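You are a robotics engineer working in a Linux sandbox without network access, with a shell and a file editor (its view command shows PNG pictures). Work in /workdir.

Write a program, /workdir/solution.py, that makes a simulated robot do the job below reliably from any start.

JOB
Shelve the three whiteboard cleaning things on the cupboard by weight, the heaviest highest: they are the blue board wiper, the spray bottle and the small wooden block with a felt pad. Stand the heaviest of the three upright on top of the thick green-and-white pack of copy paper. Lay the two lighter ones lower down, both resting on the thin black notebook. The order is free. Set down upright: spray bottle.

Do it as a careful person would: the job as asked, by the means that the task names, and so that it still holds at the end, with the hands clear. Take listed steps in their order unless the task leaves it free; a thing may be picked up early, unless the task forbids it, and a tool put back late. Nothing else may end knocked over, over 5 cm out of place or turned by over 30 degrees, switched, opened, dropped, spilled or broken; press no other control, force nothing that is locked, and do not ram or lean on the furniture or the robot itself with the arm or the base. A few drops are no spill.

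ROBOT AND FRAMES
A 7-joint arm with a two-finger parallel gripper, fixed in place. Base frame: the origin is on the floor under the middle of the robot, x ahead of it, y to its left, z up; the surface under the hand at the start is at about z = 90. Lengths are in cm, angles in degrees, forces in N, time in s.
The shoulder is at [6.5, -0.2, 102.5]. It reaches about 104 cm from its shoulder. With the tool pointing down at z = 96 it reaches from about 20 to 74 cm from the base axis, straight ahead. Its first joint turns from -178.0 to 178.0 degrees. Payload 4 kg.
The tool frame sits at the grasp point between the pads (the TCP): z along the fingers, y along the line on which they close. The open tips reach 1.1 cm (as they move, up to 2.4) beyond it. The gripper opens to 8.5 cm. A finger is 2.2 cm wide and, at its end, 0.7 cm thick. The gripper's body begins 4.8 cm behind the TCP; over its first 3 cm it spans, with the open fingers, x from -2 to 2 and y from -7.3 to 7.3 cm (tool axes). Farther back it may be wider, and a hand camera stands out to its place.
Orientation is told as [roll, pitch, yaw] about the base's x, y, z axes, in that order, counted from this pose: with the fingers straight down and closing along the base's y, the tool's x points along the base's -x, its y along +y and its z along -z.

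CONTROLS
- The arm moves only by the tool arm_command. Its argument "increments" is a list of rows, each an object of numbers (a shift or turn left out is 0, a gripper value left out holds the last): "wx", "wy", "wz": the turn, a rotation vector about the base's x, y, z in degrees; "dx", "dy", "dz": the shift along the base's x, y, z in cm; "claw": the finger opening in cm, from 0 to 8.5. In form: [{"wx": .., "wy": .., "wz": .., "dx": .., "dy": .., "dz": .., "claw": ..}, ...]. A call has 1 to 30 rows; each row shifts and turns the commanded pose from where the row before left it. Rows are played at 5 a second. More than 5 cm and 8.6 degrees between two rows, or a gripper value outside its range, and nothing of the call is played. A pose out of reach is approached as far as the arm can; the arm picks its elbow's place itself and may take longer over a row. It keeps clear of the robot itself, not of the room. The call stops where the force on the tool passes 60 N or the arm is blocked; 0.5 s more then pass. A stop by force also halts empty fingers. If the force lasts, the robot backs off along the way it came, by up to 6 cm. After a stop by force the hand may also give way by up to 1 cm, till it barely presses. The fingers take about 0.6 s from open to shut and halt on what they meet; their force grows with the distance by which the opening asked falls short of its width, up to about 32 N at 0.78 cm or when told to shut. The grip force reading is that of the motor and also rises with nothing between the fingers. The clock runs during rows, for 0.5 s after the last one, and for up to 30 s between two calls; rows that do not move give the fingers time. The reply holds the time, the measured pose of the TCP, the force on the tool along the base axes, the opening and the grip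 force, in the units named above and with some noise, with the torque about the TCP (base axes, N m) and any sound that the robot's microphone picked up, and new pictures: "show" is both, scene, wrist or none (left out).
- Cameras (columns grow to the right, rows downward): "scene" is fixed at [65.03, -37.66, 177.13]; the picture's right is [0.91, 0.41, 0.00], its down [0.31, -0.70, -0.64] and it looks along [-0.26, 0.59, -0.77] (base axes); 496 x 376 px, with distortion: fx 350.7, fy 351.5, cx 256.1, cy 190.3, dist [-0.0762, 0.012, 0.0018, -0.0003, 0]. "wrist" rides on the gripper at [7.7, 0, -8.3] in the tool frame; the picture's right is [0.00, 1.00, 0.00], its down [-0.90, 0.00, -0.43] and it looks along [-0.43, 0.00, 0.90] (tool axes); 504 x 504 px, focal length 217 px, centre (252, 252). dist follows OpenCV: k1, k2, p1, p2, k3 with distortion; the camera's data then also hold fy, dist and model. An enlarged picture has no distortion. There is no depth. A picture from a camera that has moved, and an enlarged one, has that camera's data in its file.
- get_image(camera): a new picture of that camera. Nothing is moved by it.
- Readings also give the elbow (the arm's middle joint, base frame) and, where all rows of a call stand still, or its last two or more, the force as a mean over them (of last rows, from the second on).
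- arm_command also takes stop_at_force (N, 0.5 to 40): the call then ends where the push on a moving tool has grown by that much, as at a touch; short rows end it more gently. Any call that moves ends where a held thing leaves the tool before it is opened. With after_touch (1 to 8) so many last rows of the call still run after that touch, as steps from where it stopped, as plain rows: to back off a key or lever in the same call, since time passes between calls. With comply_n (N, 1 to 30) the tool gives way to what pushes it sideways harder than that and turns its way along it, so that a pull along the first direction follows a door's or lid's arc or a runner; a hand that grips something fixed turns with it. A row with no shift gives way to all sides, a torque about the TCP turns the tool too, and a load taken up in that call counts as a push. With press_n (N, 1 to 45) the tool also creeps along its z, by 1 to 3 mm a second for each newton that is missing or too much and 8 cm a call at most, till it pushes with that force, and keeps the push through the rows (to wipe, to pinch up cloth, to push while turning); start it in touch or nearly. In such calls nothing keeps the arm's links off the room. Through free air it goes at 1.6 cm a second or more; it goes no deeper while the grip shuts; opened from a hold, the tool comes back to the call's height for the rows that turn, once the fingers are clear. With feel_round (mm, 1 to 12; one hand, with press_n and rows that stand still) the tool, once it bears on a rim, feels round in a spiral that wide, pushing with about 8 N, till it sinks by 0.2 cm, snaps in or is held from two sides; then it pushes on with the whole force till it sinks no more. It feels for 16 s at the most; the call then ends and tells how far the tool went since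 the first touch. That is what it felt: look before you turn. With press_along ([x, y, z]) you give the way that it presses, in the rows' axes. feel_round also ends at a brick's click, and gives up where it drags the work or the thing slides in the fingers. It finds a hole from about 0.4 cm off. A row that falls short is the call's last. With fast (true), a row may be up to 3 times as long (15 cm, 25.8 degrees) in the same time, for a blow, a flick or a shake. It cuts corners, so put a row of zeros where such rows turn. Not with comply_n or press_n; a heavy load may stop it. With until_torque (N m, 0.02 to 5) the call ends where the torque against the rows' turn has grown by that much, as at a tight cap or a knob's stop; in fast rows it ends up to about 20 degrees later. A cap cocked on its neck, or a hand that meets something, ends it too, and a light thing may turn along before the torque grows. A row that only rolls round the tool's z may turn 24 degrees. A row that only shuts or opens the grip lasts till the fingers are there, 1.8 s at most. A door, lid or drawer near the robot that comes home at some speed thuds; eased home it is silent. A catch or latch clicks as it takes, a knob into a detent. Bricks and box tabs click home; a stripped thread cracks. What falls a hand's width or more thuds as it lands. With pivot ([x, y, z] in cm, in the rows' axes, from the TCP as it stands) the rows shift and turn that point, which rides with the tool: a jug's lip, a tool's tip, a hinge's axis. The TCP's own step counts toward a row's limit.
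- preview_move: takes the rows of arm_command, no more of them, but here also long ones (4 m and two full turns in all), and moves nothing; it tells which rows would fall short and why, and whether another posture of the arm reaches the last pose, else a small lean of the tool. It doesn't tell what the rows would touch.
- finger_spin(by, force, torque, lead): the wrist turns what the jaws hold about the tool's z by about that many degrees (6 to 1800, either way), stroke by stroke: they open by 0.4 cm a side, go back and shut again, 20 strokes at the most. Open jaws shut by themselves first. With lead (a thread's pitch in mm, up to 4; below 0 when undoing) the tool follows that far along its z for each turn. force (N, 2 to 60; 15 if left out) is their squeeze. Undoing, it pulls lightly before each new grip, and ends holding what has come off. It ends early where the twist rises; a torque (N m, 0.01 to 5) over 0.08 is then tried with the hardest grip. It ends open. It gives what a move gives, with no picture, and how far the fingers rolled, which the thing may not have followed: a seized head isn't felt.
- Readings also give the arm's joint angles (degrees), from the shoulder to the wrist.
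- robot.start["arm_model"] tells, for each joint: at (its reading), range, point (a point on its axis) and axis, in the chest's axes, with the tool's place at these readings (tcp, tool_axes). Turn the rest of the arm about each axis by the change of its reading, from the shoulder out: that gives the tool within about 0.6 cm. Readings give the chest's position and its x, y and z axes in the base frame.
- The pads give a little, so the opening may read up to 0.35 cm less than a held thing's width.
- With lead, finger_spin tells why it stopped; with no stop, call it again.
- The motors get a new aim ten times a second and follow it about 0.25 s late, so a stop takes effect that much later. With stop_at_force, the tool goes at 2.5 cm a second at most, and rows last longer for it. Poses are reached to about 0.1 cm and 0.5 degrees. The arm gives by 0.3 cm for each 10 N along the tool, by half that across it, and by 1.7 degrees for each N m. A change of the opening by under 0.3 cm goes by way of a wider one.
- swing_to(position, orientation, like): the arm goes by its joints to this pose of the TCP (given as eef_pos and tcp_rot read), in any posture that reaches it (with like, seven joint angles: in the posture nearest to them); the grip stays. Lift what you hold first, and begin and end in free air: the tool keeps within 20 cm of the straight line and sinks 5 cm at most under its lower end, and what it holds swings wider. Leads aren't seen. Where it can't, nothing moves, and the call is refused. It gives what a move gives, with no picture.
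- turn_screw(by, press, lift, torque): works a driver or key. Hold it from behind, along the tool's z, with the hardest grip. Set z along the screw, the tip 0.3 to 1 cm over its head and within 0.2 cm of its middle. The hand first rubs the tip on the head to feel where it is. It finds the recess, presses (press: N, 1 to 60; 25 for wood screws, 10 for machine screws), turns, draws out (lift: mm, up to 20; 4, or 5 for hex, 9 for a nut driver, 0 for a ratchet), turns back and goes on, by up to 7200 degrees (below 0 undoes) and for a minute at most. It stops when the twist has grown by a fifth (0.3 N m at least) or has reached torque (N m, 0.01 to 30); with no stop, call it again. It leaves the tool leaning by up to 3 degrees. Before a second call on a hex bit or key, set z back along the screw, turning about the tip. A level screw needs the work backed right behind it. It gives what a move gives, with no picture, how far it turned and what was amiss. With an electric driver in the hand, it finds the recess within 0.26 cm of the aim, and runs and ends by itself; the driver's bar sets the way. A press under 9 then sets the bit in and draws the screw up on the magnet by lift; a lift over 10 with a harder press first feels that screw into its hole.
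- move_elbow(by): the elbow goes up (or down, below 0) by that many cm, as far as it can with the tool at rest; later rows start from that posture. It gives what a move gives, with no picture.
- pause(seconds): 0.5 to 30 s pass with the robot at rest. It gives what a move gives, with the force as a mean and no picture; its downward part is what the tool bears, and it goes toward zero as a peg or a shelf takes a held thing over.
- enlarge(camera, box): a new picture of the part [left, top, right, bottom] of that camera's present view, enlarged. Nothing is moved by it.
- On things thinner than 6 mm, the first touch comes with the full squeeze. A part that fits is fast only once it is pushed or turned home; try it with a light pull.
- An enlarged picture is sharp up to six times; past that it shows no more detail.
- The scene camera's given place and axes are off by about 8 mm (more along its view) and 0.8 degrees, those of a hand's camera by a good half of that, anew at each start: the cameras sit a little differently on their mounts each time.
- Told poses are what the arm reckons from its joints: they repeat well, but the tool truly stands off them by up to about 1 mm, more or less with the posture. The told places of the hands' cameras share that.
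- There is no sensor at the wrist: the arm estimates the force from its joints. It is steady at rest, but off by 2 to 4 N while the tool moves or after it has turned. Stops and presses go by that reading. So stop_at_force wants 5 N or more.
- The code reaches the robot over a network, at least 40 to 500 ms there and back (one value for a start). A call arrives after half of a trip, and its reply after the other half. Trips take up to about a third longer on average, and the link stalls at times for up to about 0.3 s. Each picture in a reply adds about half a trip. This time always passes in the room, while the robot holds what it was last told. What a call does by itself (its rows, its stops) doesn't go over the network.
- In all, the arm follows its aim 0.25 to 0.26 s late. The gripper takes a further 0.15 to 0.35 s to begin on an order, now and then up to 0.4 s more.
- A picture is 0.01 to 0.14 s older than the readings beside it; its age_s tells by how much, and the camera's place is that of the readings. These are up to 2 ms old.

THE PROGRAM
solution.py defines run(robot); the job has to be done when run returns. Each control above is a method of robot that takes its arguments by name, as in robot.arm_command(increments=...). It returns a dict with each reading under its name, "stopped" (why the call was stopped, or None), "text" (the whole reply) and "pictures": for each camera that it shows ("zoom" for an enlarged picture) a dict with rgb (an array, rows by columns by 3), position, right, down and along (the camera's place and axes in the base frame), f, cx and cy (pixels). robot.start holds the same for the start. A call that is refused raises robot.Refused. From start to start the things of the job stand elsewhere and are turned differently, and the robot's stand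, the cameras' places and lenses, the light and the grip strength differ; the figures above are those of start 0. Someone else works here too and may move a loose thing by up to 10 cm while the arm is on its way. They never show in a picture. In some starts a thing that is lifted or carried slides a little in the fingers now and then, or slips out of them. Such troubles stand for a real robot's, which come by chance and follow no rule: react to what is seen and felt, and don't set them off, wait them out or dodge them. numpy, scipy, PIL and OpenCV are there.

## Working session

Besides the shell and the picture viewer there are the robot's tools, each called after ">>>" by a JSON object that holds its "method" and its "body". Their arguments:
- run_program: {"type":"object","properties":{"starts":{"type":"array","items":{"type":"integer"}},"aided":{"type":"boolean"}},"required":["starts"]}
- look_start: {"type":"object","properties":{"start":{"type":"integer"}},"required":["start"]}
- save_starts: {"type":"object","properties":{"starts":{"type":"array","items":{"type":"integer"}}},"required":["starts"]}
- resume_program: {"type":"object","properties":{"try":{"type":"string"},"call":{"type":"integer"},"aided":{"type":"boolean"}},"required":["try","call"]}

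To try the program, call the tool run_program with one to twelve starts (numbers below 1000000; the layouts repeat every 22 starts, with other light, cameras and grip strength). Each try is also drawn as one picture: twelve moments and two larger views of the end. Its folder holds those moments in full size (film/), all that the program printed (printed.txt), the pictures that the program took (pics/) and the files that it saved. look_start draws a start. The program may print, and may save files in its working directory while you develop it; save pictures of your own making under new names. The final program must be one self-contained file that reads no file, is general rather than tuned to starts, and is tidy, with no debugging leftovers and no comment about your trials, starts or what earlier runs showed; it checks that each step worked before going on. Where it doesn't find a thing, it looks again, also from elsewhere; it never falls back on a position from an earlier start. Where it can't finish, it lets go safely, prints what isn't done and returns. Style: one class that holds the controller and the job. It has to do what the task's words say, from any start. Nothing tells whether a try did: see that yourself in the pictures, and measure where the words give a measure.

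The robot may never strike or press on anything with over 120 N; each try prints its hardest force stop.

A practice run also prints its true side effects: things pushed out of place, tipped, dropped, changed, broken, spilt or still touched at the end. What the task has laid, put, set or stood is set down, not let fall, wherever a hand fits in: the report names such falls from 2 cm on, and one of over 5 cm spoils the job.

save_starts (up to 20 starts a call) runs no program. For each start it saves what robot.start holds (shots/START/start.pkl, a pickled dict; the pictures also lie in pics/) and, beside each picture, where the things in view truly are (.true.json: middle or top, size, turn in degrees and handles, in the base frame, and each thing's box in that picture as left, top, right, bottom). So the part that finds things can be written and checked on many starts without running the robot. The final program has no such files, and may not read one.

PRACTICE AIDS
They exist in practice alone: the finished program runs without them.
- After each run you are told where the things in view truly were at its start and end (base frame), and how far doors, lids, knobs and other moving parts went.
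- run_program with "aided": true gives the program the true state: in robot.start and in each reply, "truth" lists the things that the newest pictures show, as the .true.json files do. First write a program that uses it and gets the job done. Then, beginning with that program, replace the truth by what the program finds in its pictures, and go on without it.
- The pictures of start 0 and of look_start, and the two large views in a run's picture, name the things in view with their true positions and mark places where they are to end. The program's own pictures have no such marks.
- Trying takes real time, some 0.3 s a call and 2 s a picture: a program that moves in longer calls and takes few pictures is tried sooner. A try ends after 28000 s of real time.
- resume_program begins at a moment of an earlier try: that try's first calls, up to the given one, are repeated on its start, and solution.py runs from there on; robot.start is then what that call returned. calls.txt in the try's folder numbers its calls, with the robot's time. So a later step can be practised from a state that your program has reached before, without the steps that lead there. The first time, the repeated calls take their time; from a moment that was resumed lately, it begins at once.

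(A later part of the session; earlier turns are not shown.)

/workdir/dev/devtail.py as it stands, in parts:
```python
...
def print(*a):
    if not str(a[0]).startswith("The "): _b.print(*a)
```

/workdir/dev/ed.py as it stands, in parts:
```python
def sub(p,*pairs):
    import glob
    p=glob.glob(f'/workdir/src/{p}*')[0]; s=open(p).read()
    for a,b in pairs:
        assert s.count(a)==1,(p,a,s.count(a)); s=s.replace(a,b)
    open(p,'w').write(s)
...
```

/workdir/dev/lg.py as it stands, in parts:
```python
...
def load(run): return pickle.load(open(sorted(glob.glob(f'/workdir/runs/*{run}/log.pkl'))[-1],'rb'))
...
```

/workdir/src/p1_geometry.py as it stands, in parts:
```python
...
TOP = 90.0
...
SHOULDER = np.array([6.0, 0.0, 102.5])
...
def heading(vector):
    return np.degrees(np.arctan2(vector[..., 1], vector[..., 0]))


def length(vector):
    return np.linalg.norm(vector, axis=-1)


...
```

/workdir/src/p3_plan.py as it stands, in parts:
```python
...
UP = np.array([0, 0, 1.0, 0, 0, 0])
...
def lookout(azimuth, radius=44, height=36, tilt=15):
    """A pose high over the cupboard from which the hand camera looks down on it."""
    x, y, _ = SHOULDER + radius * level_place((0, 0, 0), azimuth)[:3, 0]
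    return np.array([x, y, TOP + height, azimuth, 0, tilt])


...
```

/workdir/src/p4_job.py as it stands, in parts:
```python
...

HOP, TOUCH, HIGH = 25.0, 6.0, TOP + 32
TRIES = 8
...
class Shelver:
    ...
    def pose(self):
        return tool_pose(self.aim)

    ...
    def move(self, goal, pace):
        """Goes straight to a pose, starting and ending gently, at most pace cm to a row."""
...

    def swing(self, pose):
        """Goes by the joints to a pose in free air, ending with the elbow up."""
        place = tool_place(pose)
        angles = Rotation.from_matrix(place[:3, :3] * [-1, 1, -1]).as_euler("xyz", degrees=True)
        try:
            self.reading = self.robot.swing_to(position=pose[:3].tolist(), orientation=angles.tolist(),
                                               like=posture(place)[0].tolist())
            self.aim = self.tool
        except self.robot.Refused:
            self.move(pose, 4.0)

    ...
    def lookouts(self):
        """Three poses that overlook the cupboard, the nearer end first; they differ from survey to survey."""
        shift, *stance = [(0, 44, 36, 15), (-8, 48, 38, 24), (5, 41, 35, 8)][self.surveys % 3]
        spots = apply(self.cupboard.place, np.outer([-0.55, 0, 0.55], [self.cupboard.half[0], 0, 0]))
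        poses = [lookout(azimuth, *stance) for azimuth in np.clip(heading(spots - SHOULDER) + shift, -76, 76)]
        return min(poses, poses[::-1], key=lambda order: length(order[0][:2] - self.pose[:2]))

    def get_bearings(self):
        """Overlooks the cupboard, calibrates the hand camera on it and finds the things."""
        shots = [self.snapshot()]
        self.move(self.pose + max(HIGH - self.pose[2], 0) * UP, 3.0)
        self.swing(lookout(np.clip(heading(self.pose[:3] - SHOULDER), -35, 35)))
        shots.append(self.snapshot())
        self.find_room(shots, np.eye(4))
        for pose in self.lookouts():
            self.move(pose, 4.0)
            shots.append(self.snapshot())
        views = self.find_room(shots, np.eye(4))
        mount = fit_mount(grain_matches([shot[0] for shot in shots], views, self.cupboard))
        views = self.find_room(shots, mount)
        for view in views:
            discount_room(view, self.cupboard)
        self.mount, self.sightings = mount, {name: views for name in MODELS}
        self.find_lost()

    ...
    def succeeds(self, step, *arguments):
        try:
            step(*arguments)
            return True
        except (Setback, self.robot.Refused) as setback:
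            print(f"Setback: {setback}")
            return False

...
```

```bash
cd /workdir && cat src/p2_vision.py
```

```text
# ------------------------------------------------------------------------------------------ vision

PRESENT, DOUBT, ABSENT, IN_VIEW = 0.1, 0.05, -0.3, 0.35

# Mean evidence (-1 to 1), the number of whole views it rests on, and evidence summed over solid angle.
Agreement = namedtuple("Agreement", "mean seen total")


def log_colours(rgb):
    """Per pixel: log(red / green), log(blue / green) and log(brightness)."""
    logs = np.log(cv2.GaussianBlur(rgb.astype(np.float32), (0, 0), 0.9) + 4)
    return np.dstack([logs[..., 0] - logs[..., 1], logs[..., 2] - logs[..., 1], logs.max(2)])


def wood_colour(pictures):
    """The log colour of the cupboard, the reddest large surface in view; other colours are told from it."""
    pixels = np.vstack([log_colours(picture["rgb"])[::3, ::3].reshape(-1, 3) for picture in pictures])
    pixels = pixels[(pixels[:, 2] > np.percentile(pixels[:, 2], 40)) & (np.abs(pixels[:, 0]) < 0.55)]
    wood = np.percentile(pixels, 93, axis=0)
    for _ in range(3):
        wood = np.median(pixels[np.abs(pixels[:, 0] - wood[0]) < 0.07], axis=0)
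    return wood


def colour_evidence(rgb, wood, scale):
    """For each colour a map: +1 where a pixel has it, -1 where not, DOUBT where shade or glare may hide it.

    The felt block differs little from the cupboard, so it is also compared with the wood right round it;
    scale is the number of pixels to a cm there.
    """
    def above(value, softness):
        return np.clip(value / softness, -1, 1)

    def every(*tests):
        return np.min(tests, axis=0)

    red, blue, light = np.moveaxis(log_colours(rgb) - wood.astype(np.float32), 2, 0)
    bare = (np.abs(red) < 0.06) & (np.abs(blue) < 0.06) & (light > -0.7)
    if bare.mean() > 0.03:
        light = light - np.median(light[bare])
    cool, bluish = -0.2 - red, blue - 0.22
    strength, hue = np.hypot(cool, bluish), np.degrees(np.arctan2(bluish, cool))
    woody = every(above(red + 0.09, 0.04), above(0.3 - red, 0.1), above(light + 1.0, 0.2))
    yellow = np.clip(cv2.GaussianBlur(0.2 * light + 0.12 * red - blue, (0, 0), 1.0), -0.15, 0.25)
    around = cv2.GaussianBlur(np.where(woody > 0, yellow, -0.03), (0, 0), 1.5 * scale)

    def vivid(low, high):
        within = (high - low) / 2 - np.abs(wrap(hue - (low + high) / 2))
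        return every(above(strength - 0.27, 0.12), np.maximum(above(within, 6), DOUBT), above(within + 20, 6), -woody)

    def grey(tint, shade):
        return every(above(tint - strength, 0.08), np.maximum(above(shade, 0.2), DOUBT), -woody)

    return np.array([woody, every(woody, above(yellow - 0.5 * around - 0.052, 0.06)), vivid(-17, 35), vivid(35, 90),
                     vivid(-75, -17), vivid(150, 215), grey(0.22, light + 0.65), grey(0.28, -0.5 - light)])


def camera_place(picture):
    return make_place(picture["position"], np.column_stack([picture["right"], picture["down"], picture["along"]]))


def project(view, points):
    """Pixel coordinates of points; what is not ahead of the camera lands far outside the picture."""
    local = (points - view.place[:3, 3]) @ view.place[:3, :3]
    return view.centre + view.focal * local[..., :2] / np.maximum(local[..., 2:], 0.05)


def on_top(view, pixels):
    """Where the rays through pixels meet the cupboard top."""
    rays = np.column_stack([(pixels - view.centre) / view.focal, np.ones(len(pixels))]) @ view.place[:3, :3].T
    return view.place[:3, 3] + rays * (TOP - view.place[2, 3]) / rays[:, 2:]


def silhouette(view, point_sets, margin):
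    """The pixels within a margin of the convex hull of any of the sets of points."""
    mask = np.zeros(view.evidence.shape[1:], np.uint8)
    for points in point_sets:
        outline = cv2.convexHull(np.clip(project(view, points), -9999, 9999).astype(np.int32))
        cv2.fillConvexPoly(mask, outline, 1)
        cv2.polylines(mask, [outline], True, 1, 2 * margin)
    return mask > 0


def make_view(picture, tool, opening, wood, mount=np.eye(4)):
    """A picture's camera and colour evidence, which is zero on the hand and on the picture's rim."""
    layers = colour_evidence(picture["rgb"], wood, picture["f"] / max(picture["position"][2] - TOP, 10))
    evidence = np.array([cv2.GaussianBlur(layer, (0, 0), 1.2) for layer in layers])
    view = View(camera_place(picture) @ mount, picture["f"], np.array([picture["cx"], picture["cy"]]) - 0.5, evidence)
    evidence[:, silhouette(view, [apply(tool, points) for points in hand_outlines(opening)], 6)] = 0
    evidence[:, [0, -1]] = evidence[:, :, [0, -1]] = 0
    return view


def look_up(view, points, colours):
    """The evidence for the colours at points (m, n, 3)."""
    _, height, width = view.evidence.shape
    pixels = np.clip(project(view, points), 0, [width - 1, height - 1]).astype(np.float32)
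    rows = pixels[..., 1] + np.float32(height) * np.float32(colours)
    return cv2.remap(view.evidence.reshape(-1, width), pixels[..., 0], rows, cv2.INTER_LINEAR)


def discount_room(view, cupboard):
    """Walls and the robot's stand are pale or black too, so these colours count only before the cupboard."""
    _, height, width = view.evidence.shape
    spots = on_top(view, grid(range(height), range(width))[:, ::-1])
    beyond = (distance(spots, cupboard) > 0.5).reshape(height, width)
    for layer in (view.evidence[PALE], view.evidence[BLACK]):
        layer[beyond] = np.minimum(layer[beyond], DOUBT)


def unexplained(view, places):
    """The view without the evidence that the things at known places account for."""
    evidence = view.evidence.copy()
    for name, place in places.items():
        covered = silhouette(view, map(corners, placed(place, MODELS[name].parts)), 2)
        for colour in set(MODELS[name].skin.colours):
            evidence[colour][covered] = np.minimum(evidence[colour][covered], DOUBT)
    return view._replace(evidence=evidence)


def find_cupboard(views):
    """The cupboard as a box with y toward the wall behind it, or None."""
    axis = np.arange(-110, 110, 0.5)
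    plane = grid(axis, axis, [TOP]).reshape(len(axis), len(axis), 3)
    wood = sum(np.sign(look_up(view, plane, WOOD)) for view in views) >= (2 if len(views) > 3 else 1)
    wood = cv2.morphologyEx(wood.astype(np.uint8), cv2.MORPH_OPEN, np.ones((4, 4), np.uint8))
    count, labels, stats, _ = cv2.connectedComponentsWithStats(cv2.dilate(wood, np.ones((7, 7), np.uint8)))
    if count < 2:
        return None
    spots = plane[(labels == 1 + stats[1:, cv2.CC_STAT_AREA].argmax()) & (wood > 0)]
    centre, size, yaw = cv2.minAreaRect(spots[:, :2].astype(np.float32))
    place = level_place((*centre, TOP / 2), yaw + (90 if size[1] > size[0] else 0))
    if place[:2, 1] @ place[:2, 3] < 0:
        place = place @ level_place((0, 0, 0), 180)
    return Box(place, np.array([max(size), min(size), TOP]) / 2, 0.0)


def grain_matches(pictures, views, cupboard):
    """Pixels that show the same spot of the wood's grain: (view, pixels, other view, its pixels)."""
    cell, patch, reach = 0.2, 15, 14
    xs, ys = (np.arange(-half - 2, half + 2, cell) for half in cupboard.half[:2])
    plane = apply(cupboard.place, grid(xs, ys, cupboard.half[2:])).reshape(len(xs), len(ys), 3)
    grains, usable = [], []
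    for picture, view in zip(pictures, views):
        light = np.log(picture["rgb"].mean(2, dtype=np.float32) + 4)
        flat = cv2.remap(light, project(view, plane).astype(np.float32), None, cv2.INTER_LINEAR)
        grains.append(cv2.GaussianBlur(flat, (0, 0), 1.2) - cv2.GaussianBlur(flat, (0, 0), 3))
        bare = (look_up(view, plane, WOOD) > 0.05).astype(np.uint8)
        usable.append(cv2.erode(bare, np.ones((2 * patch + 9, 2 * patch + 9), np.uint8)) > 0)
    wide, matches = patch + reach, []
    for i, j in combinations(range(len(views)), 2):
        spots = []
        for r, c in product(range(wide, len(xs) - wide, 12), range(wide, len(ys) - wide, 12)):
            if not (usable[i][r, c] and usable[j][r, c]):
                continue
            likeness = cv2.matchTemplate(grains[j][r - wide:r + wide + 1, c - wide:c + wide + 1],
                                         grains[i][r - patch:r + patch + 1, c - patch:c + patch + 1],
                                         cv2.TM_CCOEFF_NORMED)
            a, b = np.unravel_index(likeness.argmax(), likeness.shape)
            if likeness[a, b] > 0.6 and min(a, b) > 0 and max(a, b) < 2 * reach:
                before, peak, after = np.array([likeness[a - 1:a + 2, b], likeness[a, b - 1:b + 2]]).T
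                shift = np.array([a, b]) - reach + (after - before) / (4 * peak - 2 * before - 2 * after + 1e-9)
                spots.append((plane[r, c], plane[r, c] + cupboard.place[:3, :2] @ shift * cell))
        if spots:
            here, there = np.swapaxes(spots, 0, 1)
            matches.append((views[i], project(views[i], here), views[j], project(views[j], there)))
    return matches


def fit_mount(matches):
    """How the camera sits on its mount: the correction under which the matches agree best."""
    def mount(values):
        return make_place(values[:3], euler("xyz", values[3:]))

    def misfits(values):
        def spots(view, pixels):
            return on_top(view._replace(place=view.place @ mount(values)), pixels)[:, :2]

        return np.concatenate([(spots(a, p) - spots(b, q)).ravel() for a, p, b, q in matches] + [0.1 * values])

    rough = least_squares(misfits, np.zeros(6), loss="soft_l1", f_scale=0.1).x
    return mount(least_squares(misfits, rough, loss="cauchy", f_scale=0.1).x)


def facing(view, places, skin):
    """A skin's points at each of the places, and the solid angle under which the camera sees each."""
    eyes = np.einsum("mi,mij->mj", view.place[:3, 3] - places[:, :3, 3], places[:, :3, :3])
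    square = (eyes ** 2).sum(1)[:, None] - 2 * eyes @ skin.points.T + (skin.points ** 2).sum(1)
    toward = eyes @ skin.areas.T - (skin.points * skin.areas).sum(1)
    return apply(places, skin.points), np.maximum(toward, 0) / (square * np.sqrt(square))


def likeliest(model, places, views, count):
    """The few distinct places, out of many, at which the model's sketch suits the views best."""
    scores = np.zeros(len(places))
    for view, first in product(views, range(0, len(places), 2000)):
        points, weights = facing(view, places[first:first + 2000], model.sketch)
        score = (look_up(view, points, model.sketch.colours) * weights).sum(1) / (weights.sum(1) + 1e-12)
        scores[first:first + 2000] += np.maximum(score, -0.3)
    best = []
    for _ in range(count):
        best.append(places[scores.argmax()])
        near = length(places[:, :3, 3] - best[-1][:3, 3]) < 3.5
        scores[near & (np.abs(places[:, :3, :3] - best[-1][:3, :3]).max((1, 2)) < 0.6)] = -np.inf
    return best


def exposed(model, place, view, others):
    """The model's skin without the points that its first part or other things hide from the view."""
    points, eye = apply(place, model.skin.points), view.place[:3, 3]
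    covered = hidden(eye, points, others, 0.4) | hidden(eye, points, placed(place, model.parts[:-1][:1]), -0.05)
    return Skin(*(values[~covered] for values in model.skin))


def agreement(model, place, views, others):
    """How well the views bear out that a thing is at a place."""
    evidence = seen = total = 0.0
    for view in views:
        skin = exposed(model, place, view, others)
        if len(skin.points):
            points, weights = facing(view, place[None], skin)
            shares = weights / (facing(view, place[None], model.skin)[1].sum() + 1e-12)
            values = look_up(view, points, skin.colours)
            evidence += (values * shares).sum()
            seen += shares[values != 0].sum()
            total += (values * weights).sum()
    return Agreement(evidence / max(seen, 1e-6), seen, total)


def refine(model, place, views, others, tumbled=False):
    """The best place near the given one. Only a tumbled thing may change its height and its lean."""
    rng = np.random.default_rng(0)
    if tumbled:
        scale, tries = np.array([1, 1, 1, 5, 5, 12]), 120
    else:
        scale, tries = np.array([1, 1, 0, 0, 0, 70 / length(model.hull.half[:2] if upright(place) else model.hull.half)]), 30
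    for steps in ((1.2, 1.0, 0.7, 0.5, 0.4), (0.4, 0.3, 0.2, 0.12, 0.07, 0.04)):
        skins = [(view, exposed(model, place, view, others)) for view in views]
        for step in np.repeat(steps, 1 + tumbled):
            moves = np.vstack([np.zeros(6), rng.uniform(-step, step, (tries, 6))]) * scale
            pivot = place @ model.hull.place if tumbled else make_place((place @ model.hull.place)[:3, 3])
            places = pivot @ make_place(moves[:, :3], euler("xyz", moves[:, 3:])) @ np.linalg.inv(pivot) @ place
            scores = np.zeros(len(places))
            for view, skin in skins:
                if len(skin.points):
                    points, weights = facing(view, places, skin)
                    scores += (look_up(view, points, skin.colours) * weights).sum(1)
            place = places[scores.argmax()]
    return place


def settle(name, place, views, others):
    """Refines a place; a fallen bottle may lean on anything, which takes several views to tell."""
    return refine(MODELS[name], place, views, others, name == BOTTLE and not upright(place) and len(views) > 2)


def moved_by(name, place, other):
    """The farthest that any corner of a thing has moved between two places."""
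    points = corners(MODELS[name].hull) * (MODELS[name].period > 1)
    return length(apply(place, points) - apply(other, points)).max()


def support(points, known):
    """The height of the surface below each of the points."""
    heights = np.full(len(points), TOP)
    for name in filter(known.__contains__, (NOTEBOOK, PACK, WIPER)):
        half = MODELS[name].hull.half
        above = (np.abs(apply(np.linalg.inv(known[name]), points)[:, :2]) < half[:2]).all(1)
        heights[above & upright(known[name])] = known[name][2, 3] + 2 * half[2]
    return heights


def locate(name, rests, region, views, known):
    """Where in a region the views show a thing, lying in one of the given ways; None if nowhere."""
    model, others = MODELS[name], solids(known)
    views = [unexplained(view, known) for view in views]
    step = np.clip(0.7 * model.hull.half[:2].min(), 1, 3)
    spots = grid(*(np.arange(-half, half, step) for half in region.half[:2]), [0], range(0, model.period, 20))
    level = level_place(apply(region.place, spots[:, :3]) * [1, 1, 0], spots[:, 3])
    fits = []
    for rest in rests:
        places = level @ rest
        middles = apply(places, model.parts[-1].place[None, :3, 3])[:, 0]
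        heights = support(middles, known if name in SHELF else {})
        places[:, 2, 3] += heights
        middles[:, 2] += heights
        free = np.all([distance(middles, part) > model.hull.half.min() - 1 for part in others + ROBOT_BODY], axis=0)
        for place in likeliest(model, places[free], views, 4):
            place = refine(model, place, views, others)
            fits.append((agreement(model, place, views, others), place))
    _, place = max(fits, key=lambda pair: pair[0].total * (1.15 if upright(pair[1]) else 1))
    place = settle(name, place, views, others)
    fit = agreement(model, place, views, others)
    return place if fit.mean > PRESENT and fit.seen > IN_VIEW else None
```

```bash
cd /workdir/dev && cat build.py ed.py lg.py audit.py x_tip.py; cat show.py
```

```text
import glob,sys
src='\n\n\n'.join(open(f).read().strip('\n') for f in sorted(glob.glob('/workdir/src/p*.py')))+'\n'
if 'final' in sys.argv: src=''.join(l for l in src.splitlines(True) if not l.rstrip().endswith('# DEV'))
else:
    src+=open('/workdir/dev/devtail.py').read()
    for a in sys.argv[1:]: src+=open(a).read()
open('/workdir/solution.py','w').write(src); compile(src,'solution.py','exec'); print(len(src.splitlines()),'lines')
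def sub(p,*pairs):
    import glob
    p=glob.glob(f'/workdir/src/{p}*')[0]; s=open(p).read()
    for a,b in pairs:
        assert s.count(a)==1,(p,a,s.count(a)); s=s.replace(a,b)
    open(p,'w').write(s)
def between(p,a,b,new):
    import glob
    p=glob.glob(f'/workdir/src/{p}*')[0]; s=open(p).read(); assert s.count(a)==1,(a,s.count(a))
    i=s.index(a); j=s.index(b,i+1) if b else len(s); open(p,'w').write(s[:i]+new+s[j:])
from common import *
def load(run): return pickle.load(open(sorted(glob.glob(f'/workdir/runs/*{run}/log.pkl'))[-1],'rb'))
def toolof(r): return make_place(r["eef_pos"], euler("xyz", r["tcp_rot"]) * [-1, 1, -1])
if __name__=='__main__':
  L=load(sys.argv[1]); lo,hi=(int(sys.argv[2]),int(sys.argv[3])) if len(sys.argv)>3 else (0,9999); n=-1; conf=''; T={}; full='-v' in sys.argv
  for name,k,r,t in L:
    if name!='trace': n+=1
    if 'truth' in r: T.update(truth_places(r['truth']))
    if not lo<=n<=hi: continue
    if name=='trace':
        if k[0]=='confirm': conf+=' %s %.2f>%.2f(%.1f) %.1f;'%(k[1][:4],k[2][0],k[3][0],k[2][1],k[4]); continue
    if conf and full: print('     ',conf)
    conf=''
    if name=='trace':
        if k[0]=='find': print('   find',k[1],None if k[2] is None else (k[2][:3,3],k[2][2,2].round(1),err(k[1],k[2],T[k[1]]) if k[1] in T else ''))
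        elif k[0] in('grip','release'): print('  ',k[0],k[1],k[2][0].round(1),np.round(k[2][1:],1))
        else: print('  ',*k)
    elif 'eef_pos' in r:
        inc=k.get('increments',[])
        print(n,name[:5],len(inc) or '','claw' if inc and 'claw' in inc[0] else 'G' if 'stop_at_force' in k else '','t%.0f'%r['clock'],*( ('F',r['mean force']) if name=='pause' else (tool_pose(toolof(r)).round(1),'w',r['grip_width'],'fz',r['ft_force'][2])),(r.get('stopped') or '')[:60])
    else: print(n,name[:9],r.get('refused',''))
from lg import *
NM={BOTTLE:'alcohol spray bottle',WIPER:'board wiper',BLOCK:'felt cleaning block'}
for f in sorted(sum([glob.glob(f'/workdir/runs/{a}*/log.pkl') for a in sys.argv[1:]],[])):
    L=pickle.load(open(f,'rb')); s=int(f.split('start')[1].split('/')[0]); T,cup=layout(s); n=-1; cur=None; near={}; R=L[0][2]; errs=[]; finds=[]; S=None; tilts={}; grips=[]
    wall=placed(cup.place,[box((-150,23.7,0),(150,60,150))])
    for name,k,r,t in L:
        if name=='trace':
            S=r
            if k[0]=='grip':
                cur=k[1]
                if cur==BOTTLE: grips.append('%s%.0f'%('h' if k[2][2]==2.4 else 'n',k[2][0][5]))
            if k[0]=='find' and (n>10 or k[2] is None): finds.append('%d%s%s'%(n,k[1][:4],'?' if k[2] is None else ''))
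            continue
        n+=1
        if name=='arm_command' and 'eef_pos' in r:
            a,b=tool_pose(toolof(R)),tool_pose(toolof(r)); b[3]=a[3]+wrap(b[3]-a[3]); P=tool_place(np.linspace(a,b,12)); balls=hand_balls(round(min(r['grip_width'],8.5),1))
            held=r['grip_force']>8 and r['grip_width']>1 and cur
            if held and tilts.get(cur,0)<15: balls=np.vstack([balls,fill_with_balls(placed(np.linalg.inv(P[0])@T[cur],MODELS[cur].parts))])
            for o,bx in [(o,placed(T[o],MODELS[o].parts)) for o in T if o!=cur and tilts.get(o,0)<15]+[('wall',wall)]:
                c=clearance(P,balls if not('stop_at_force' in k or 'claw' in k['increments'][0]) else hand_balls(round(min(r['grip_width'],8.5),1)),bx).min()
                if o in(NOTEBOOK,) and c>0.15 and b[2]<104 and not held or o==NOTEBOOK and held and c>0.15 and min(a[2],b[2])<95: continue
                if c<near.get(o,(1.2,))[0]: near[o]=(c,n)
            if k['increments'][0].get('claw')==0 and tilts.get(cur,0)<15: errs.append('%.1f/%.0f'%(length(err(cur,S['places'][cur],T[cur])[:2]),err(cur,S['places'][cur],T[cur])[2]))
        if 'eef_pos' in r: R=r
        if 'truth' in r:
            T.update({a:b for a,b in truth_places(r['truth']).items() if a!=BOOKS})
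            for th in r['truth']:
                for a,b in NM.items():
                    if th['name']==b: tilts[a]=th['tilt']
    print(f.split('/')[3],'inset',[round(float(inset(T[a],a,SHELF[a],T[SHELF[a]])),1) for a in SHELF],'tilt',list(tilts.values()),grips,'err',' '.join(errs),'| near',' '.join('%s %.1f@%d'%(o[:4],*v) for o,v in near.items()),'| finds',' '.join(finds),'cpu %.0f'%L[-1][3])
def _hook(s):
    orig=s.put_away; done=[]
    def put_away(aside=False):
        if done or s.load.name!=BOTTLE: return orig(aside)
        done.append(1); rng=np.random.default_rng(int(s.robot.start['pictures']['wrist']['rgb'].sum()))
        rel=s.choose_release(s.load,s.pose); route=plan_route(s.pose,rel.pose+LIFT*UP,s.opening,s.load,s.obstacles(),s.cupboard)
        cum=np.r_[0,np.cumsum(strides(route))]; d=cum[-1]*rng.uniform(0.15,0.75)
        for p in route[1:][cum[1:]<d]: s.move(p,2)
        s.move(np.array([np.interp(d,cum,c) for c in route.T]),2)
        place=s.tool@s.load.seat; body=fill_with_balls(MODELS[BOTTLE].parts); opts=[]
        for a in rng.permutation(np.arange(0,360,15)):
            u=level_place((0,0,0),a)[:3,0]; R=Rotation.from_rotvec(np.radians(36)*np.cross([0,0,1],u)).as_matrix(); piv=place[:3,3]+[0,0,8]
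            new=make_place(piv,R)@make_place(-piv)@place; t=(new@np.linalg.inv(s.load.seat))[None]; end=new[:3,3]+np.outer(np.linspace(0,23,9),u); end[:,2]=95
            if reach(t[None],s.obstacles())[0]>3 and clearance(t,hand_balls(5.),s.obstacles()+[s.cupboard])[0]>1 and clearance(new[None],body,s.obstacles())[0]>0.3 and distance(end[5]-[0,0,20],s.cupboard)<0 and distance(end,solids({GLUE:s.places[GLUE]})[0]).min()>7: opts.append((a,t[0]))
        s.move(tool_pose(opts[0][1]),1.5); s.lose(BOTTLE); s.set_fingers(8.5); raise Setback("TIPPED toward %d"%opts[0][0])
    s.put_away=put_away
    del SHELF[WIPER],SHELF[BLOCK]
from lg import *
from viz import label,draw,dots
def states(L):
    n=-1; out={}; S=None; pend=[]
    for name,k,r,t in L:
        if name=='trace':
            S=r
            for p in pend: out[p]=out[p][:2]+(S,)
            pend=[]; continue
        n+=1
        if 'eef_pos' in r: R=r
        if name=='get_image': out[n]=(r['pictures']['wrist'],R,S); pend.append(n)
    return out
if __name__=='__main__':
  ims=[]
  for a in sys.argv[1:]:
    if not a.isdigit(): St=states(load(a)); continue
    p,R,S=St[int(a)]; v=make_view(p,toolof(R),R['grip_width'],S['wood'],S['mount']); discount_room(v,Box(*S['cupboard']))
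    im=p['rgb'].copy(); lb=label(v)
    for k,pl in S['places'].items(): draw(lb,v,k,pl)
    ims.append(np.vstack([im,lb]))
  out=np.hstack(ims); cv2.imwrite('/workdir/my/viz.png',cv2.resize(out,None,fx=min(1,1500/out.shape[1]),fy=min(1,1500/out.shape[1]),interpolation=cv2.INTER_AREA)[...,::-1])
```

```bash
cd /workdir/dev && cat common.py devtail.py | head -120; python3 lg.py start14 0 20; python3 - <<'E'
from lg import *
L=load('start14')
for name,k,r,t in L[:5]:
    if name!='trace': print(name,k if len(str(k))<400 else '', r.get('text','')[:900])
for s in range(22):
    st=pickle.load(open(f'/workdir/shots/{s}/start.pkl','rb'))
    print(s,st['eef_pos'],st['tcp_rot'],st['joint angles'],st['elbow'],st['chest position'], round(float(heading(np.array(st['eef_pos'])-SHOULDER))))
E
```

```text
import pickle,sys,time,json,glob
exec(''.join(open(f).read() for f in sorted(glob.glob('/workdir/src/p*.py'))))
np.set_printoptions(precision=2,suppress=True,linewidth=220)
def truth_places(things):
    out={}
    for t in things:
        n=t['name']; 
        if 'yaw' not in t: continue
        at=np.r_[t['centre'][:2],t['foot_top_z'][0]]
        if n=='alcohol spray bottle': out[BOTTLE]=level_place(at,t['yaw']+180)@make_place((-0.85,0,0))
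        if n=='ream of paper': out[PACK]=level_place(at,t['yaw'])
        if n=='notebook': out[NOTEBOOK]=level_place(at,t['yaw']+90)
        if n=='board wiper': out[WIPER]=level_place(at,t['yaw'])
        if n=='felt cleaning block': out[BLOCK]=level_place(at,t['yaw'])
        if n=='glue stick':
            out[GLUE]=g=level_place(at,t['yaw']); out[BOOKS]=g@level_place((9.0,18.3,0),-90)
    return out
def layout(s):
    T=truth_places(sum([json.load(open(f'/workdir/shots/{s%22}/pics/000_{c}.true.json'))['things'] for c in ('scene','wrist')],[]))
    return T,Box(T[GLUE]@level_place((6,-13,-45),-90),np.array([50.5,22.7,45]),0.)
def err(n,p,t):
    d=(p-t)[:3,3]; per=MODELS[n].period; a=(heading(p[:3,0])-heading(t[:3,0])+per/2)%per-per/2
    return np.r_[d[:2],a]


import pickle as _pickle, time as _time, traceback as _tb
class _Proxy:
    def __init__(s, robot):
        s._r = robot; s.start = robot.start; s.Refused = robot.Refused; s.log = [("start", {}, dict(robot.start), 0)]
    def __getattr__(s, name):
        def call(**k):
            try: r = getattr(s._r, name)(**k)
            except s._r.Refused as e:
                s.log.append((name, k, {"refused": str(e)}, _time.process_time())); raise
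            s.log.append((name, k, dict(r), _time.process_time())); return r
        return call
def _plain(x):
    return tuple(_plain(y) for y in x) if isinstance(x, tuple) else x
def _trace(self, *a):
    self.robot.log.append(("trace", _plain(a), {"places": {k: v.copy() for k, v in self.places.items()}, "lost": set(self.lost), "load": _plain(self.load), "mount": self.mount, "wood": self.wood, "cupboard": _plain(self.cupboard)}, _time.process_time()))
Shelver.trace = _trace
def run(robot):
    p = _Proxy(robot); s = Shelver(p)
    try:
        if "_hook" in globals(): _hook(s)
        s.work()
    except Exception: print(_tb.format_exc()[-1500:])
    finally:
        s.trace("end"); _pickle.dump(p.log, open("log.pkl", "wb"))
import builtins as _b
def print(*a):
    if not str(a[0]).startswith("The "): _b.print(*a)
0 start   t0 [  6.4  37.  121.2 180.   -0.1  -0. ] w 8.53 fz 0.0 
1 get_image 
2 arm_c 2  t1 [  6.4  37.  121.4 180.   -0.1  -0. ] w 8.53 fz -1.6 stopped in row 2: the arm was blocked (arm near the robot's 
3 get_image 
4 arm_c 2  t2 [  6.4  37.1 121.6 180.   -0.1  -0. ] w 8.53 fz -0.8 stopped in row 2: the arm was blocked (arm near the robot's 
5 get_image 
6 arm_c 2  t3 [  6.4  37.  121.6 180.   -0.1  -0. ] w 8.53 fz -1.3 stopped in row 2: the arm was blocked (arm near the robot's 
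   end
start {} clock: 0.0
eef_pos: [6.43, 37.04, 121.21]
tcp_rot: [0.1, 0.0, 0.0]
ft_force: [0.0, 0.0, 0.0]
ft_torque: [0.0, 0.0, 0.0]
grip_width: 8.53
grip_force: 0.0
joint angles: [89.6, 9.0, 0.6, 66.0, -0.1, 104.9, 91.0]
elbow: [6.62, 6.61, 144.0]
chest position: [0.0, -0.02, 102.48]
chest axes: [[1.0, -0.0002, 0.0], [0.0002, 1.0, 0.0], [0.0, 0.0, 1.0]]
get_image {'camera': 'wrist'} taken
arm_command {'increments': [{'dx': 0.0, 'dy': 0.0, 'dz': 0.394999999999996, 'wx': -6.224440163773235e-15, 'wy': 1.7617283161718467e-30, 'wz': -3.246114675024302e-14}, {'dx': 0.0, 'dy': 0.0, 'dz': 0.39500000000001023, 'wx': 0.0, 'wy': 0.0, 'wz': 0.0}]} clock: 1.1
eef_pos: [6.43, 37.04, 121.45]
tcp_rot: [0.1, 0.0, 0.0]
ft_force: [0.9, 0.3, -1.6]
ft_torque: [0.04, 0.05, 0.08]
grip_width: 8.53
grip_force: 0.0
joint angles: [89.5, 9.2, 0.5, 65.4, -0.1, 105.4, 90.9]
elbow: [6.61, 6.7, 143.99]
joints allow a turn about the tool's z of: [20.0, -90.0]
chest position: [0.0, -0.02, 102.48]
chest axes: [[1.0, 0.0, 0.0], [0.0, 1.0, 0.0], [0.0, 0.0, 1.0]]
stops so far: 1
stopped in row 2: the arm was blocked (arm near the robot's body); the commanded pose is now the measured one
get_image {'camera': 'wrist'} taken
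arm_command {'increments': [{'dx': 0.0, 'dy': 0.0, 'dz': 0.2749999999999915, 'wx': -6.224440163773235e-15, 'wy': 1.7617283161718467e-30, 'wz': -3.246114675024302e-14}, {'dx': 0.0, 'dy': 0.0, 'dz': 0.2750000000000057, 'wx': 0.0, 'wy': 0.0, 'wz': 0.0}]} clock: 2.2
eef_pos: [6.43, 37.06, 121.64]
tcp_rot: [0.1, 0.0, 0.0]
ft_force: [2.1, -0.2, -0.8]
ft_torque: [0.02, 0.3, 0.04]
grip_width: 8.53
grip_force: 0.0
joint angles: [89.5, 9.2, 0.4, 65.0, -0.1, 105.7, 90.9]
elbow: [6.61, 6.7, 143.99]
joints allow a turn about the tool's z of: [10.0, -90.0]
chest position: [0.0, -0.02, 102.48]
chest axes: [[1.0, 0.0, 0.0], [0.0, 1.0, 0.0], [0.0, 0.0, 1.0]]
stops so far: 2
stopped in row 2: the arm was blocked (arm near the robot's body); the commanded pose is now the measured one
0 [21.73, 30.69, 117.54] [0.0, 0.0, 0.0] [64.8, 4.5, 2.4, 78.1, -0.2, 97.4, 117.6] [7.9, 2.79, 144.4] [-0.01, 0.0, 102.47] 63
1 [6.2, 37.1, 119.92] [0.0, 0.0, 0.0] [89.8, 8.7, 0.3, 68.8, -0.1, 102.5, 90.6] [6.59, 6.4, 144.11] [-0.01, -0.01, 102.49] 90
2 [5.71, 37.15, 121.62] [0.0, 0.0, 0.0] [85.7, 9.7, -6.0, 64.5, 1.1, 105.9, 88.7] [7.1, 6.9, 144.0] [-0.02, 0.0, 102.46] 90
3 [35.67, 29.05, 120.21] [0.1, -0.1, -0.1] [44.1, 15.3, -0.1, 59.8, 0.0, 104.8, 135.6] [14.3, 7.31, 143.11] [0.0, -0.01, 102.47] 44
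4 [10.74, 36.07, 117.55] [0.0, 0.0, 0.0] [83.1, 7.1, 0.9, 75.1, -0.1, 97.8, 97.8] [7.2, 5.1, 144.2] [0.01, -0.02, 102.47] 83
5 [36.26, 9.74, 120.09] [0.0, 0.1, 0.1] [113.3, -8.5, 84.6, 78.2, 8.7, 102.5, 153.2] [9.21, -4.71, 144.21] [-0.0, 0.02, 102.48] 18
6 [40.0, 22.64, 117.54] [0.1, 0.0, -0.1] [32.4, 13.5, -1.5, 67.2, 0.3, 99.2, 146.1] [14.61, 4.8, 143.4] [-0.0, 0.0, 102.48] 34
7 [11.6, 35.76, 117.57] [0.1, 0.0, 0.0] [84.7, 6.7, 4.5, 75.4, -0.5, 97.8, 99.7] [7.0, 4.89, 144.29] [0.02, -0.01, 102.48] 81
8 [15.47, 34.29, 117.62] [0.1, -0.1, 0.1] [75.8, 5.9, 1.6, 76.4, -0.1, 97.6, 105.9] [7.61, 4.12, 144.31] [0.01, -0.01, 102.5] 75
9 [23.44, 29.39, 117.52] [0.0, 0.0, 0.0] [59.2, 4.1, 0.1, 78.5, 0.0, 97.4, 120.9] [8.0, 2.3, 144.39] [-0.01, 0.01, 102.47] 59
10 [5.07, 37.26, 117.54] [0.0, 0.0, -0.1] [94.6, 8.3, 4.2, 73.7, -0.6, 98.0, 89.4] [6.1, 6.1, 144.11] [0.01, -0.01, 102.48] 91
11 [0.84, 37.59, 117.57] [0.1, 0.0, 0.1] [99.3, 9.2, 2.1, 72.5, -0.4, 98.2, 82.9] [5.39, 6.81, 143.99] [-0.0, 0.01, 102.48] 98
12 [34.21, 27.4, 117.53] [0.0, 0.0, 0.0] [44.4, 11.3, 0.6, 70.0, -0.1, 98.7, 136.2] [12.3, 5.41, 143.7] [0.0, -0.01, 102.48] 44
13 [24.29, 28.77, 117.48] [-0.1, 0.0, 0.0] [57.7, 4.0, 0.4, 78.7, 0.0, 97.3, 122.7] [8.0, 2.23, 144.49] [-0.01, 0.0, 102.48] 58
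14 [6.43, 37.04, 121.21] [0.1, 0.0, 0.0] [89.6, 9.0, 0.6, 66.0, -0.1, 104.9, 91.0] [6.62, 6.61, 144.0] [0.0, -0.02, 102.48] 89
15 [22.79, 29.98, 122.16] [0.1, -0.1, -0.1] [63.5, 5.5, 3.4, 68.4, -0.3, 106.0, 119.7] [8.3, 3.4, 144.4] [0.01, -0.01, 102.47] 61
16 [38.84, 24.64, 121.31] [0.1, 0.0, 0.0] [34.0, 15.3, -4.1, 57.8, 1.1, 106.9, 142.3] [15.51, 5.7, 143.11] [0.02, 0.01, 102.48] 37
17 [14.32, 34.76, 121.23] [0.0, 0.0, 0.0] [79.2, 7.2, 3.5, 68.2, -0.5, 104.7, 104.2] [7.49, 5.1, 144.22] [0.01, 0.02, 102.47] 77
18 [26.52, 26.68, 117.55] [0.0, 0.0, 0.0] [52.5, 3.4, 0.3, 79.3, 0.0, 97.3, 127.8] [7.9, 1.59, 144.49] [-0.01, -0.01, 102.49] 52
19 [-0.34, 37.63, 117.58] [0.1, 0.0, 0.0] [100.1, 9.6, 0.9, 72.1, -0.2, 98.3, 80.8] [5.3, 6.99, 144.0] [-0.02, -0.01, 102.47] 100
20 [2.58, 37.49, 117.5] [-0.1, 0.0, 0.2] [96.2, 8.9, 1.5, 73.0, -0.2, 98.1, 85.4] [5.79, 6.6, 144.0] [-0.01, -0.01, 102.47] 95
21 [39.34, 23.75, 117.52] [0.0, 0.0, -0.1] [29.5, 14.0, -8.3, 66.8, 2.0, 99.4, 142.8] [15.01, 4.5, 143.29] [-0.0, -0.0, 102.48] 35
```

```bash
cd /workdir/dev && python3 - <<'E'
from ed import *
sub('p4',("""        self.move(self.pose + max(HIGH - self.pose[2], 0) * UP, 3.0)
        self.swing(lookout(np.clip(heading(self.pose[:3] - SHOULDER), -35, 35)))
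""","""        self.succeeds(self.rise)
        self.swing(lookout(np.clip(heading(self.pose[:3] - SHOULDER), -35, 35)))
"""),
("""    def swing(self, pose):""","""    def rise(self):
        \"\"\"Raises the hand well above the things, turning the arm away from the robot's mast if it is near.\"\"\"
        outward = self.pose[:3] - SHOULDER
        high = lookout(min(heading(outward), WIDEST), length(outward[:2]), max(HIGH, self.pose[2]) - TOP)
        self.move(np.append(high[:3], self.pose[3:]), 3.0)

    def swing(self, pose):"""),
("+ shift, -76, 76)]","+ shift, -WIDEST, WIDEST)]"),
("HOP, TOUCH, HIGH = 25.0, 6.0, TOP + 32","HOP, TOUCH, HIGH, WIDEST = 25.0, 6.0, TOP + 32, 76"))
E
python3 lg.py 012_start12 0 200 | cut -c1-170
```

```text
0 start   t0 [ 34.2  27.4 117.5 180.    0.   -0. ] w 8.51 fz 0.0 
1 get_image 
2 arm_c 3  t2 [ 34.2  27.4 122.  180.    0.   -0. ] w 8.51 fz -0.6 
3 swing   t10 [ 42.   25.2 126.1  34.9   0.2  14.9] w 8.51 fz 1.5 
4 get_image 
5 arm_c 6  t12 [ 48.2  12.6 126.   16.8   0.   15. ] w 8.51 fz 1.7 
6 get_image 
7 arm_c 9  t16 [ 37.6  30.7 125.9  44.3  -0.5  15.2] w 8.51 fz 1.7 
8 get_image 
9 arm_c 9  t19 [ 19.5  41.8 125.9  72.   -0.2  15.3] w 8.51 fz 1.3 
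10 get_image 
   find pack of copy paper (array([66.25,  4.85, 90.  ]), np.float64(1.0), array([-0.05, -0.45, -0.18]))
   find notebook (array([42.98, 19.5 , 90.  ]), np.float64(1.0), array([ 0.08, -0.1 ,  0.35]))
   find books (array([23.36, 60.92, 90.  ]), np.float64(1.0), array([0.04, 0.41, 0.3 ]))
   find spray bottle (array([54.31, 36.19, 90.  ]), np.float64(1.0), array([-0.07, -0.22, -1.02]))
   find board wiper (array([32.33, 52.82, 90.  ]), np.float64(1.0), array([-0.07, -0.08,  0.92]))
   find glue stick (array([29.87, 41.1 , 90.  ]), np.float64(1.0), array([-0.03, -0.1 , -0.31]))
   find felt block (array([20.93, 38.64, 90.  ]), np.float64(1.0), array([0.03, 0.14, 1.4 ]))
   grip spray bottle [ 54.3  36.2 111.4  67.    0.   20. ] [7.2 2.4 5.9]
11 arm_c 2 claw t32 [ 19.6  41.8 125.9  72.   -0.1  15.3] w 7.19 fz 1.4 
12 arm_c 7  t34 [ 36.3  37.4 123.3  69.7   0.   17.8] w 7.24 fz 0.7 
13 get_image 
14 arm_c 7  t38 [ 53.   33.  120.7  67.   -0.3  19.9] w 7.19 fz 1.3 
15 get_image 
16 arm_c 6 G t41 [ 53.3  34.  118.4  67.5  -0.1  20.1] w 7.24 fz 1.2 
17 get_image 
18 arm_c 6 G t44 [ 53.6  34.7 116.1  67.5  -0.1  20.1] w 7.19 fz -1.2 
19 get_image 
20 arm_c 5 G t47 [ 54.   35.5 113.6  67.5  -0.1  20.1] w 7.19 fz 0.7 
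21 get_image 
22 arm_c 6 G t50 [ 54.4  36.3 111.4  67.5  -0.1  20.1] w 7.19 fz -0.5 
23 get_image 
24 arm_c 2 claw t53 [ 54.3  36.3 111.4  67.9  -0.2  20.1] w 2.4 fz -0.2 
25 arm_c 7  t55 [ 54.3  36.3 114.9  67.9  -0.1  20.1] w 2.4 fz -6.2 
26 arm_c 12  t59 [ 57.9  23.4 118.7  53.3  -0.1  20. ] w 2.4 fz -5.2 
27 arm_c 11  t62 [ 54.   16.7 116.1  54.2   3.7  55.2] w 2.4 fz -5.7 
28 arm_c 2 claw t64 [ 54.   16.7 116.2  54.3   3.5  55.9] w 8.51 fz -0.9 
29 arm_c 11  t67 [ 49.5   9.7 121.8  54.3   3.5  55.9] w 8.51 fz -1.0 
30 get_image 
31 arm_c 17  t73 [ 53.5   6.8 128.    8.3  -0.1  24.3] w 8.51 fz 0.8 
32 get_image 
33 arm_c 9  t76 [ 45.2  27.7 128.   35.2  -0.1  24. ] w 8.51 fz -0.8 
34 get_image 
35 arm_c 10  t80 [ 27.8  42.9 128.   63.2  -0.2  24. ] w 8.51 fz 0.1 
36 get_image 
   find spray bottle (array([57.75, 19.58, 93.08]), np.float64(-0.0), array([8.61, 7.33, 0.84]))
   grip spray bottle [46.1  9.3 93.4 40.8 24.2 33.1] [3.8 2.7 1. ]
37 arm_c 2 claw t93 [ 27.8  42.8 128.   63.2  -0.2  24. ] w 3.85 fz 0.1 
38 arm_c 7  t95 [ 33.3  29.6 119.   55.6   7.9  27.1] w 3.85 fz 0.2 
39 get_image 
40 arm_c 7  t99 [ 38.7  16.4 110.   48.5  16.   30.2] w 3.85 fz 0.2 
41 get_image 
42 arm_c 7  t103 [ 44.2   3.3 101.   40.8  24.2  33.2] w 3.85 fz -1.0 
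43 get_image 
44 arm_c 6 G t108 [ 44.3   5.6 100.5  40.1  16.1  30.1] w 3.85 fz 0.8 
45 get_image 
46 arm_c 11  t112 [ 41.9   0.5 108.8  40.   16.1  30.1] w 3.85 fz 1.1 
47 get_image 
   grip spray bottle [ 46.6  10.1  94.3  39.5   8.  -14.8] [3.8 2.7 2.5]
48 arm_c 2 claw t117 [ 41.9   0.6 108.7  40.1  16.1  30.1] w 3.85 fz 1.2 
49 arm_c 11  t120 [ 49.5  10.8 103.9  39.5   7.9 -14.6] w 3.85 fz 1.1 
50 get_image 
51 arm_c 6 G t124 [ 48.5  10.5 101.6  39.1   8.  -14. ] w 3.85 fz 0.4 
52 get_image 
53 arm_c 6 G t127 [ 47.8  10.2  99.1  39.3   8.5 -13.6] w 3.85 fz 0.3 
54 get_image 
55 arm_c 6 G t131 [ 47.   10.1  96.6  39.2   8.6 -13.7] w 3.85 fz 0.0 
56 get_image 
57 arm_c 5 G t134 [ 46.4  10.   94.2  39.7   9.5 -13.7] w 3.85 fz 0.3 
58 get_image 
59 arm_c 2 claw t138 [ 46.5  10.   94.2  39.5   9.4 -14.1] w 2.79 fz -0.7 
60 arm_c 2  t139 [ 46.7  10.2  95.5  38.7   9.5 -19. ] w 2.79 fz -2.8 
61 arm_c 2  t140 [ 47.   10.5  96.6  38.1   9.4 -23.8] w 2.79 fz -4.2 
62 arm_c 2  t141 [ 47.4  10.8  97.9  37.3   9.2 -28.7] w 2.79 fz -4.4 
63 arm_c 7  t143 [ 47.5  10.8 101.4  37.2   9.7 -28.6] w 2.79 fz -5.1 
   release spray bottle [  65.2    5.4  110.1  147.4    0.2 -105.4] [ 4.7  2.7 -0.8]
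64 arm_c 16  t148 [ 52.3  15.5 102.4  95.5   9.3 -28.5] w 2.79 fz -5.5 
65 get_image 
66 arm_c 25  t155 [ 61.8   9.2 113.  143.1   4.8 -67. ] w 2.79 fz -6.5 
67 get_image 
68 arm_c 13  t159 [  65.2    5.4  113.6  147.5    0.6 -105.4] w 2.79 fz -6.9 
69 get_image 
70 arm_c 19 G t164 [  65.1    5.5  109.4  147.7    0.2 -105.7] w 2.79 fz -2.7 stopped in row 19: the force on the tool changed by as much 
71 arm_c 3 G t165 [  65.2    5.4  109.5  147.8    0.2 -105.7] w 2.79 fz -3.1 stopped in row 3: the force on the tool changed by as much a
72 arm_c 2 claw t167 [  65.1    5.5  109.5  147.5    0.2 -105.3] w 4.73 fz -0.9 
73 arm_c 11  t170 [  57.    10.6  106.8  147.3    0.4 -105.4] w 4.73 fz -3.4 
74 get_image 
   find spray bottle (array([54.01, 11.25, 91.3 ]), np.float64(1.0), array([ -4.52,   1.03, -50.02]))
   grip spray bottle [ 54.   11.2 112.7  24.    0.   25. ] [7.2 2.4 5.8]
75 arm_c 2 claw t173 [  57.    10.6  106.7  147.5    0.2 -105.4] w 7.19 fz -2.5 
76 arm_c 2  t174 [  55.9   11.1  106.   148.4    0.4 -105.8] w 7.19 fz -3.8 
77 get_image 
   find spray bottle (array([53.29, 10.57, 91.3 ]), np.float64(1.0), array([ -3.87,   1.06, -83.26]))
78 arm_c 7  t177 [  51.    14.   104.3  148.3    0.4 -105.9] w 7.19 fz -2.8 
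79 get_image 
   find spray bottle None
80 arm_c 7  t181 [ 37.4  13.2 114.3 140.1   0.4 -85.9] w 7.19 fz -5.8 
81 get_image 
82 arm_c 30  t189 [ 29.3   0.4 121.4  92.4  -4.1   7. ] w 7.19 fz -0.7 
83 get_image 
   find notebook (array([42.7 , 19.78, 90.  ]), np.float64(1.0), array([ 0.2 , -0.12, -0.51]))
84 arm_c 16  t194 [ 44.3  14.7 125.1  21.    0.2   8.6] w 7.24 fz -0.4 
85 get_image 
86 arm_c 2 claw t197 [ 44.3  14.8 125.1  21.1   0.2   8.6] w 8.51 fz -0.3 
87 arm_c 8  t199 [ 33.4  30.5 125.   48.5   0.1   8.7] w 8.51 fz 1.2 
88 get_image 
89 arm_c 8  t203 [ 16.   39.8 125.1  76.3   0.1   8.5] w 8.51 fz -0.2 
90 get_image 
   find spray bottle (array([ 56.84, -25.12,  97.24]), np.float64(0.8), array([ 17.61, -16.88, -40.87]))
   grip spray bottle [  59.4  -16.2  108.8 -156.1   31.7  -80. ] [7.5 2.7 3.8]
91 arm_c 2 claw t214 [ 16.   39.8 125.1  76.3   0.1   8.5] w 7.52 fz -0.4 
92 arm_c 18  t218 [ 24.5  25.  121.3  18.1   8.4 -13.6] w 7.52 fz 0.9 
93 get_image 
94 arm_c 18  t223 [ 33.   10.3 117.7 -40.1  16.2 -35.5] w 7.52 fz 0.6 
95 get_image 
96 arm_c 18  t229 [ 41.5  -4.4 114.  -98.   24.1 -57.3] w 7.52 fz -1.2 
97 get_image 
98 arm_c 18  t235 [  50.   -19.2  110.3 -156.4   31.8  -79.8] w 7.52 fz -1.4 
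99 get_image 
   find spray bottle None
100 arm_c 11  t239 [  40.6  -22.3  111.8 -156.5   31.9  -79.8] w 7.52 fz -1.2 
101 get_image 
102 arm_c 16  t244 [  43.4  -12.4  114.5 -114.8   24.3  -49.9] w 7.52 fz -0.4 
103 get_image 
104 arm_c 16  t249 [ 46.   -2.6 117.1 -73.1  16.  -19.7] w 7.52 fz -0.3 
105 get_image 
106 arm_c 29  t256 [ 48.2  12.2 126.1  16.6   0.2  15.6] w 7.52 fz -0.2 
107 get_image 
108 arm_c 2 claw t259 [ 48.2  12.2 126.1  16.5   0.2  15.6] w 8.51 fz -0.1 
109 arm_c 9  t262 [ 38.1  30.2 126.   43.7   0.   15.5] w 8.51 fz 0.8 
110 get_image 
   find board wiper (array([32.36, 52.83, 90.  ]), np.float64(1.0), array([-0.04, -0.07, -0.03]))
111 arm_c 9  t266 [ 20.3  41.7 126.1  71.4   0.2  15.7] w 8.51 fz -0.3 
112 get_image 
   find spray bottle None
113 arm_c 3  t276 [ 20.2  41.2 128.   71.3   0.2  15.7] w 8.51 fz 0.1 
114 get_image 
115 arm_c 4  t279 [ 27.8  42.8 128.   63.3   0.3  24.6] w 8.51 fz -0.1 
116 get_image 
117 arm_c 10  t283 [ 45.3  27.7 128.1  35.4   0.1  24.7] w 8.51 fz 1.2 
118 get_image 
119 arm_c 9  t286 [ 53.5   6.7 128.    8.5   0.4  24.4] w 8.51 fz 0.1 
120 get_image 
   find spray bottle None
121 get_image 
122 arm_c 6  t298 [ 44.3  14.8 125.1  21.2   0.1   8.9] w 8.51 fz 0.5 
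123 get_image 
124 arm_c 8  t302 [ 33.5  30.6 125.   48.3   0.4   8.4] w 8.51 fz -0.4 
125 get_image 
126 arm_c 8  t306 [ 16.   39.8 125.1  76.2   0.2   8.7] w 8.51 fz 0.1 
127 get_image 
   find spray bottle None
128 arm_c 4  t315 [ 15.9  39.4 128.   76.1   0.3   8.8] w 8.51 fz -0.7 
129 get_image 
130 arm_c 3  t318 [ 20.4  41.7 126.   71.6   0.4  15.5] w 8.51 fz 0.1 
131 get_image 
132 arm_c 9  t322 [ 38.3  30.1 126.   43.5   0.2  15.4] w 8.51 fz 0.0 
133 get_image 
134 arm_c 9  t326 [ 48.4  12.2 126.1  16.3   0.3  15.6] w 8.51 fz 0.6 
135 get_image 
   find spray bottle None
   end
```

```bash
cd /workdir/dev && python3 show.py 012_start12 69 74 77 && python3 - <<'E'
from lg import *
L=load('012_start12'); n=-1
for name,k,r,t in L:
    if name=='trace': continue
    n+=1
    if 'truth' in r and 55<n<84:
        for th in r['truth']:
            if 'spray' in th['name']: print(n,th['centre'],th['tilt'],th['yaw'],th['foot_top_z'])
E
ls ../runs/012_start12/film
```

```text
56 [48.6, 12.9, 93.2] 90 -50.0 [89.2, 97.2]
00_0s.png
01_32s.png
02_50s.png
03_67s.png
04_93s.png
05_117s.png
06_131s.png
07_159s.png
08_189s.png
09_229s.png
10_276s.png
11_326s.pngTraceback (most recent call last):
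  File "<stdin>", line 8, in <module>
KeyError: 'tilt'
```

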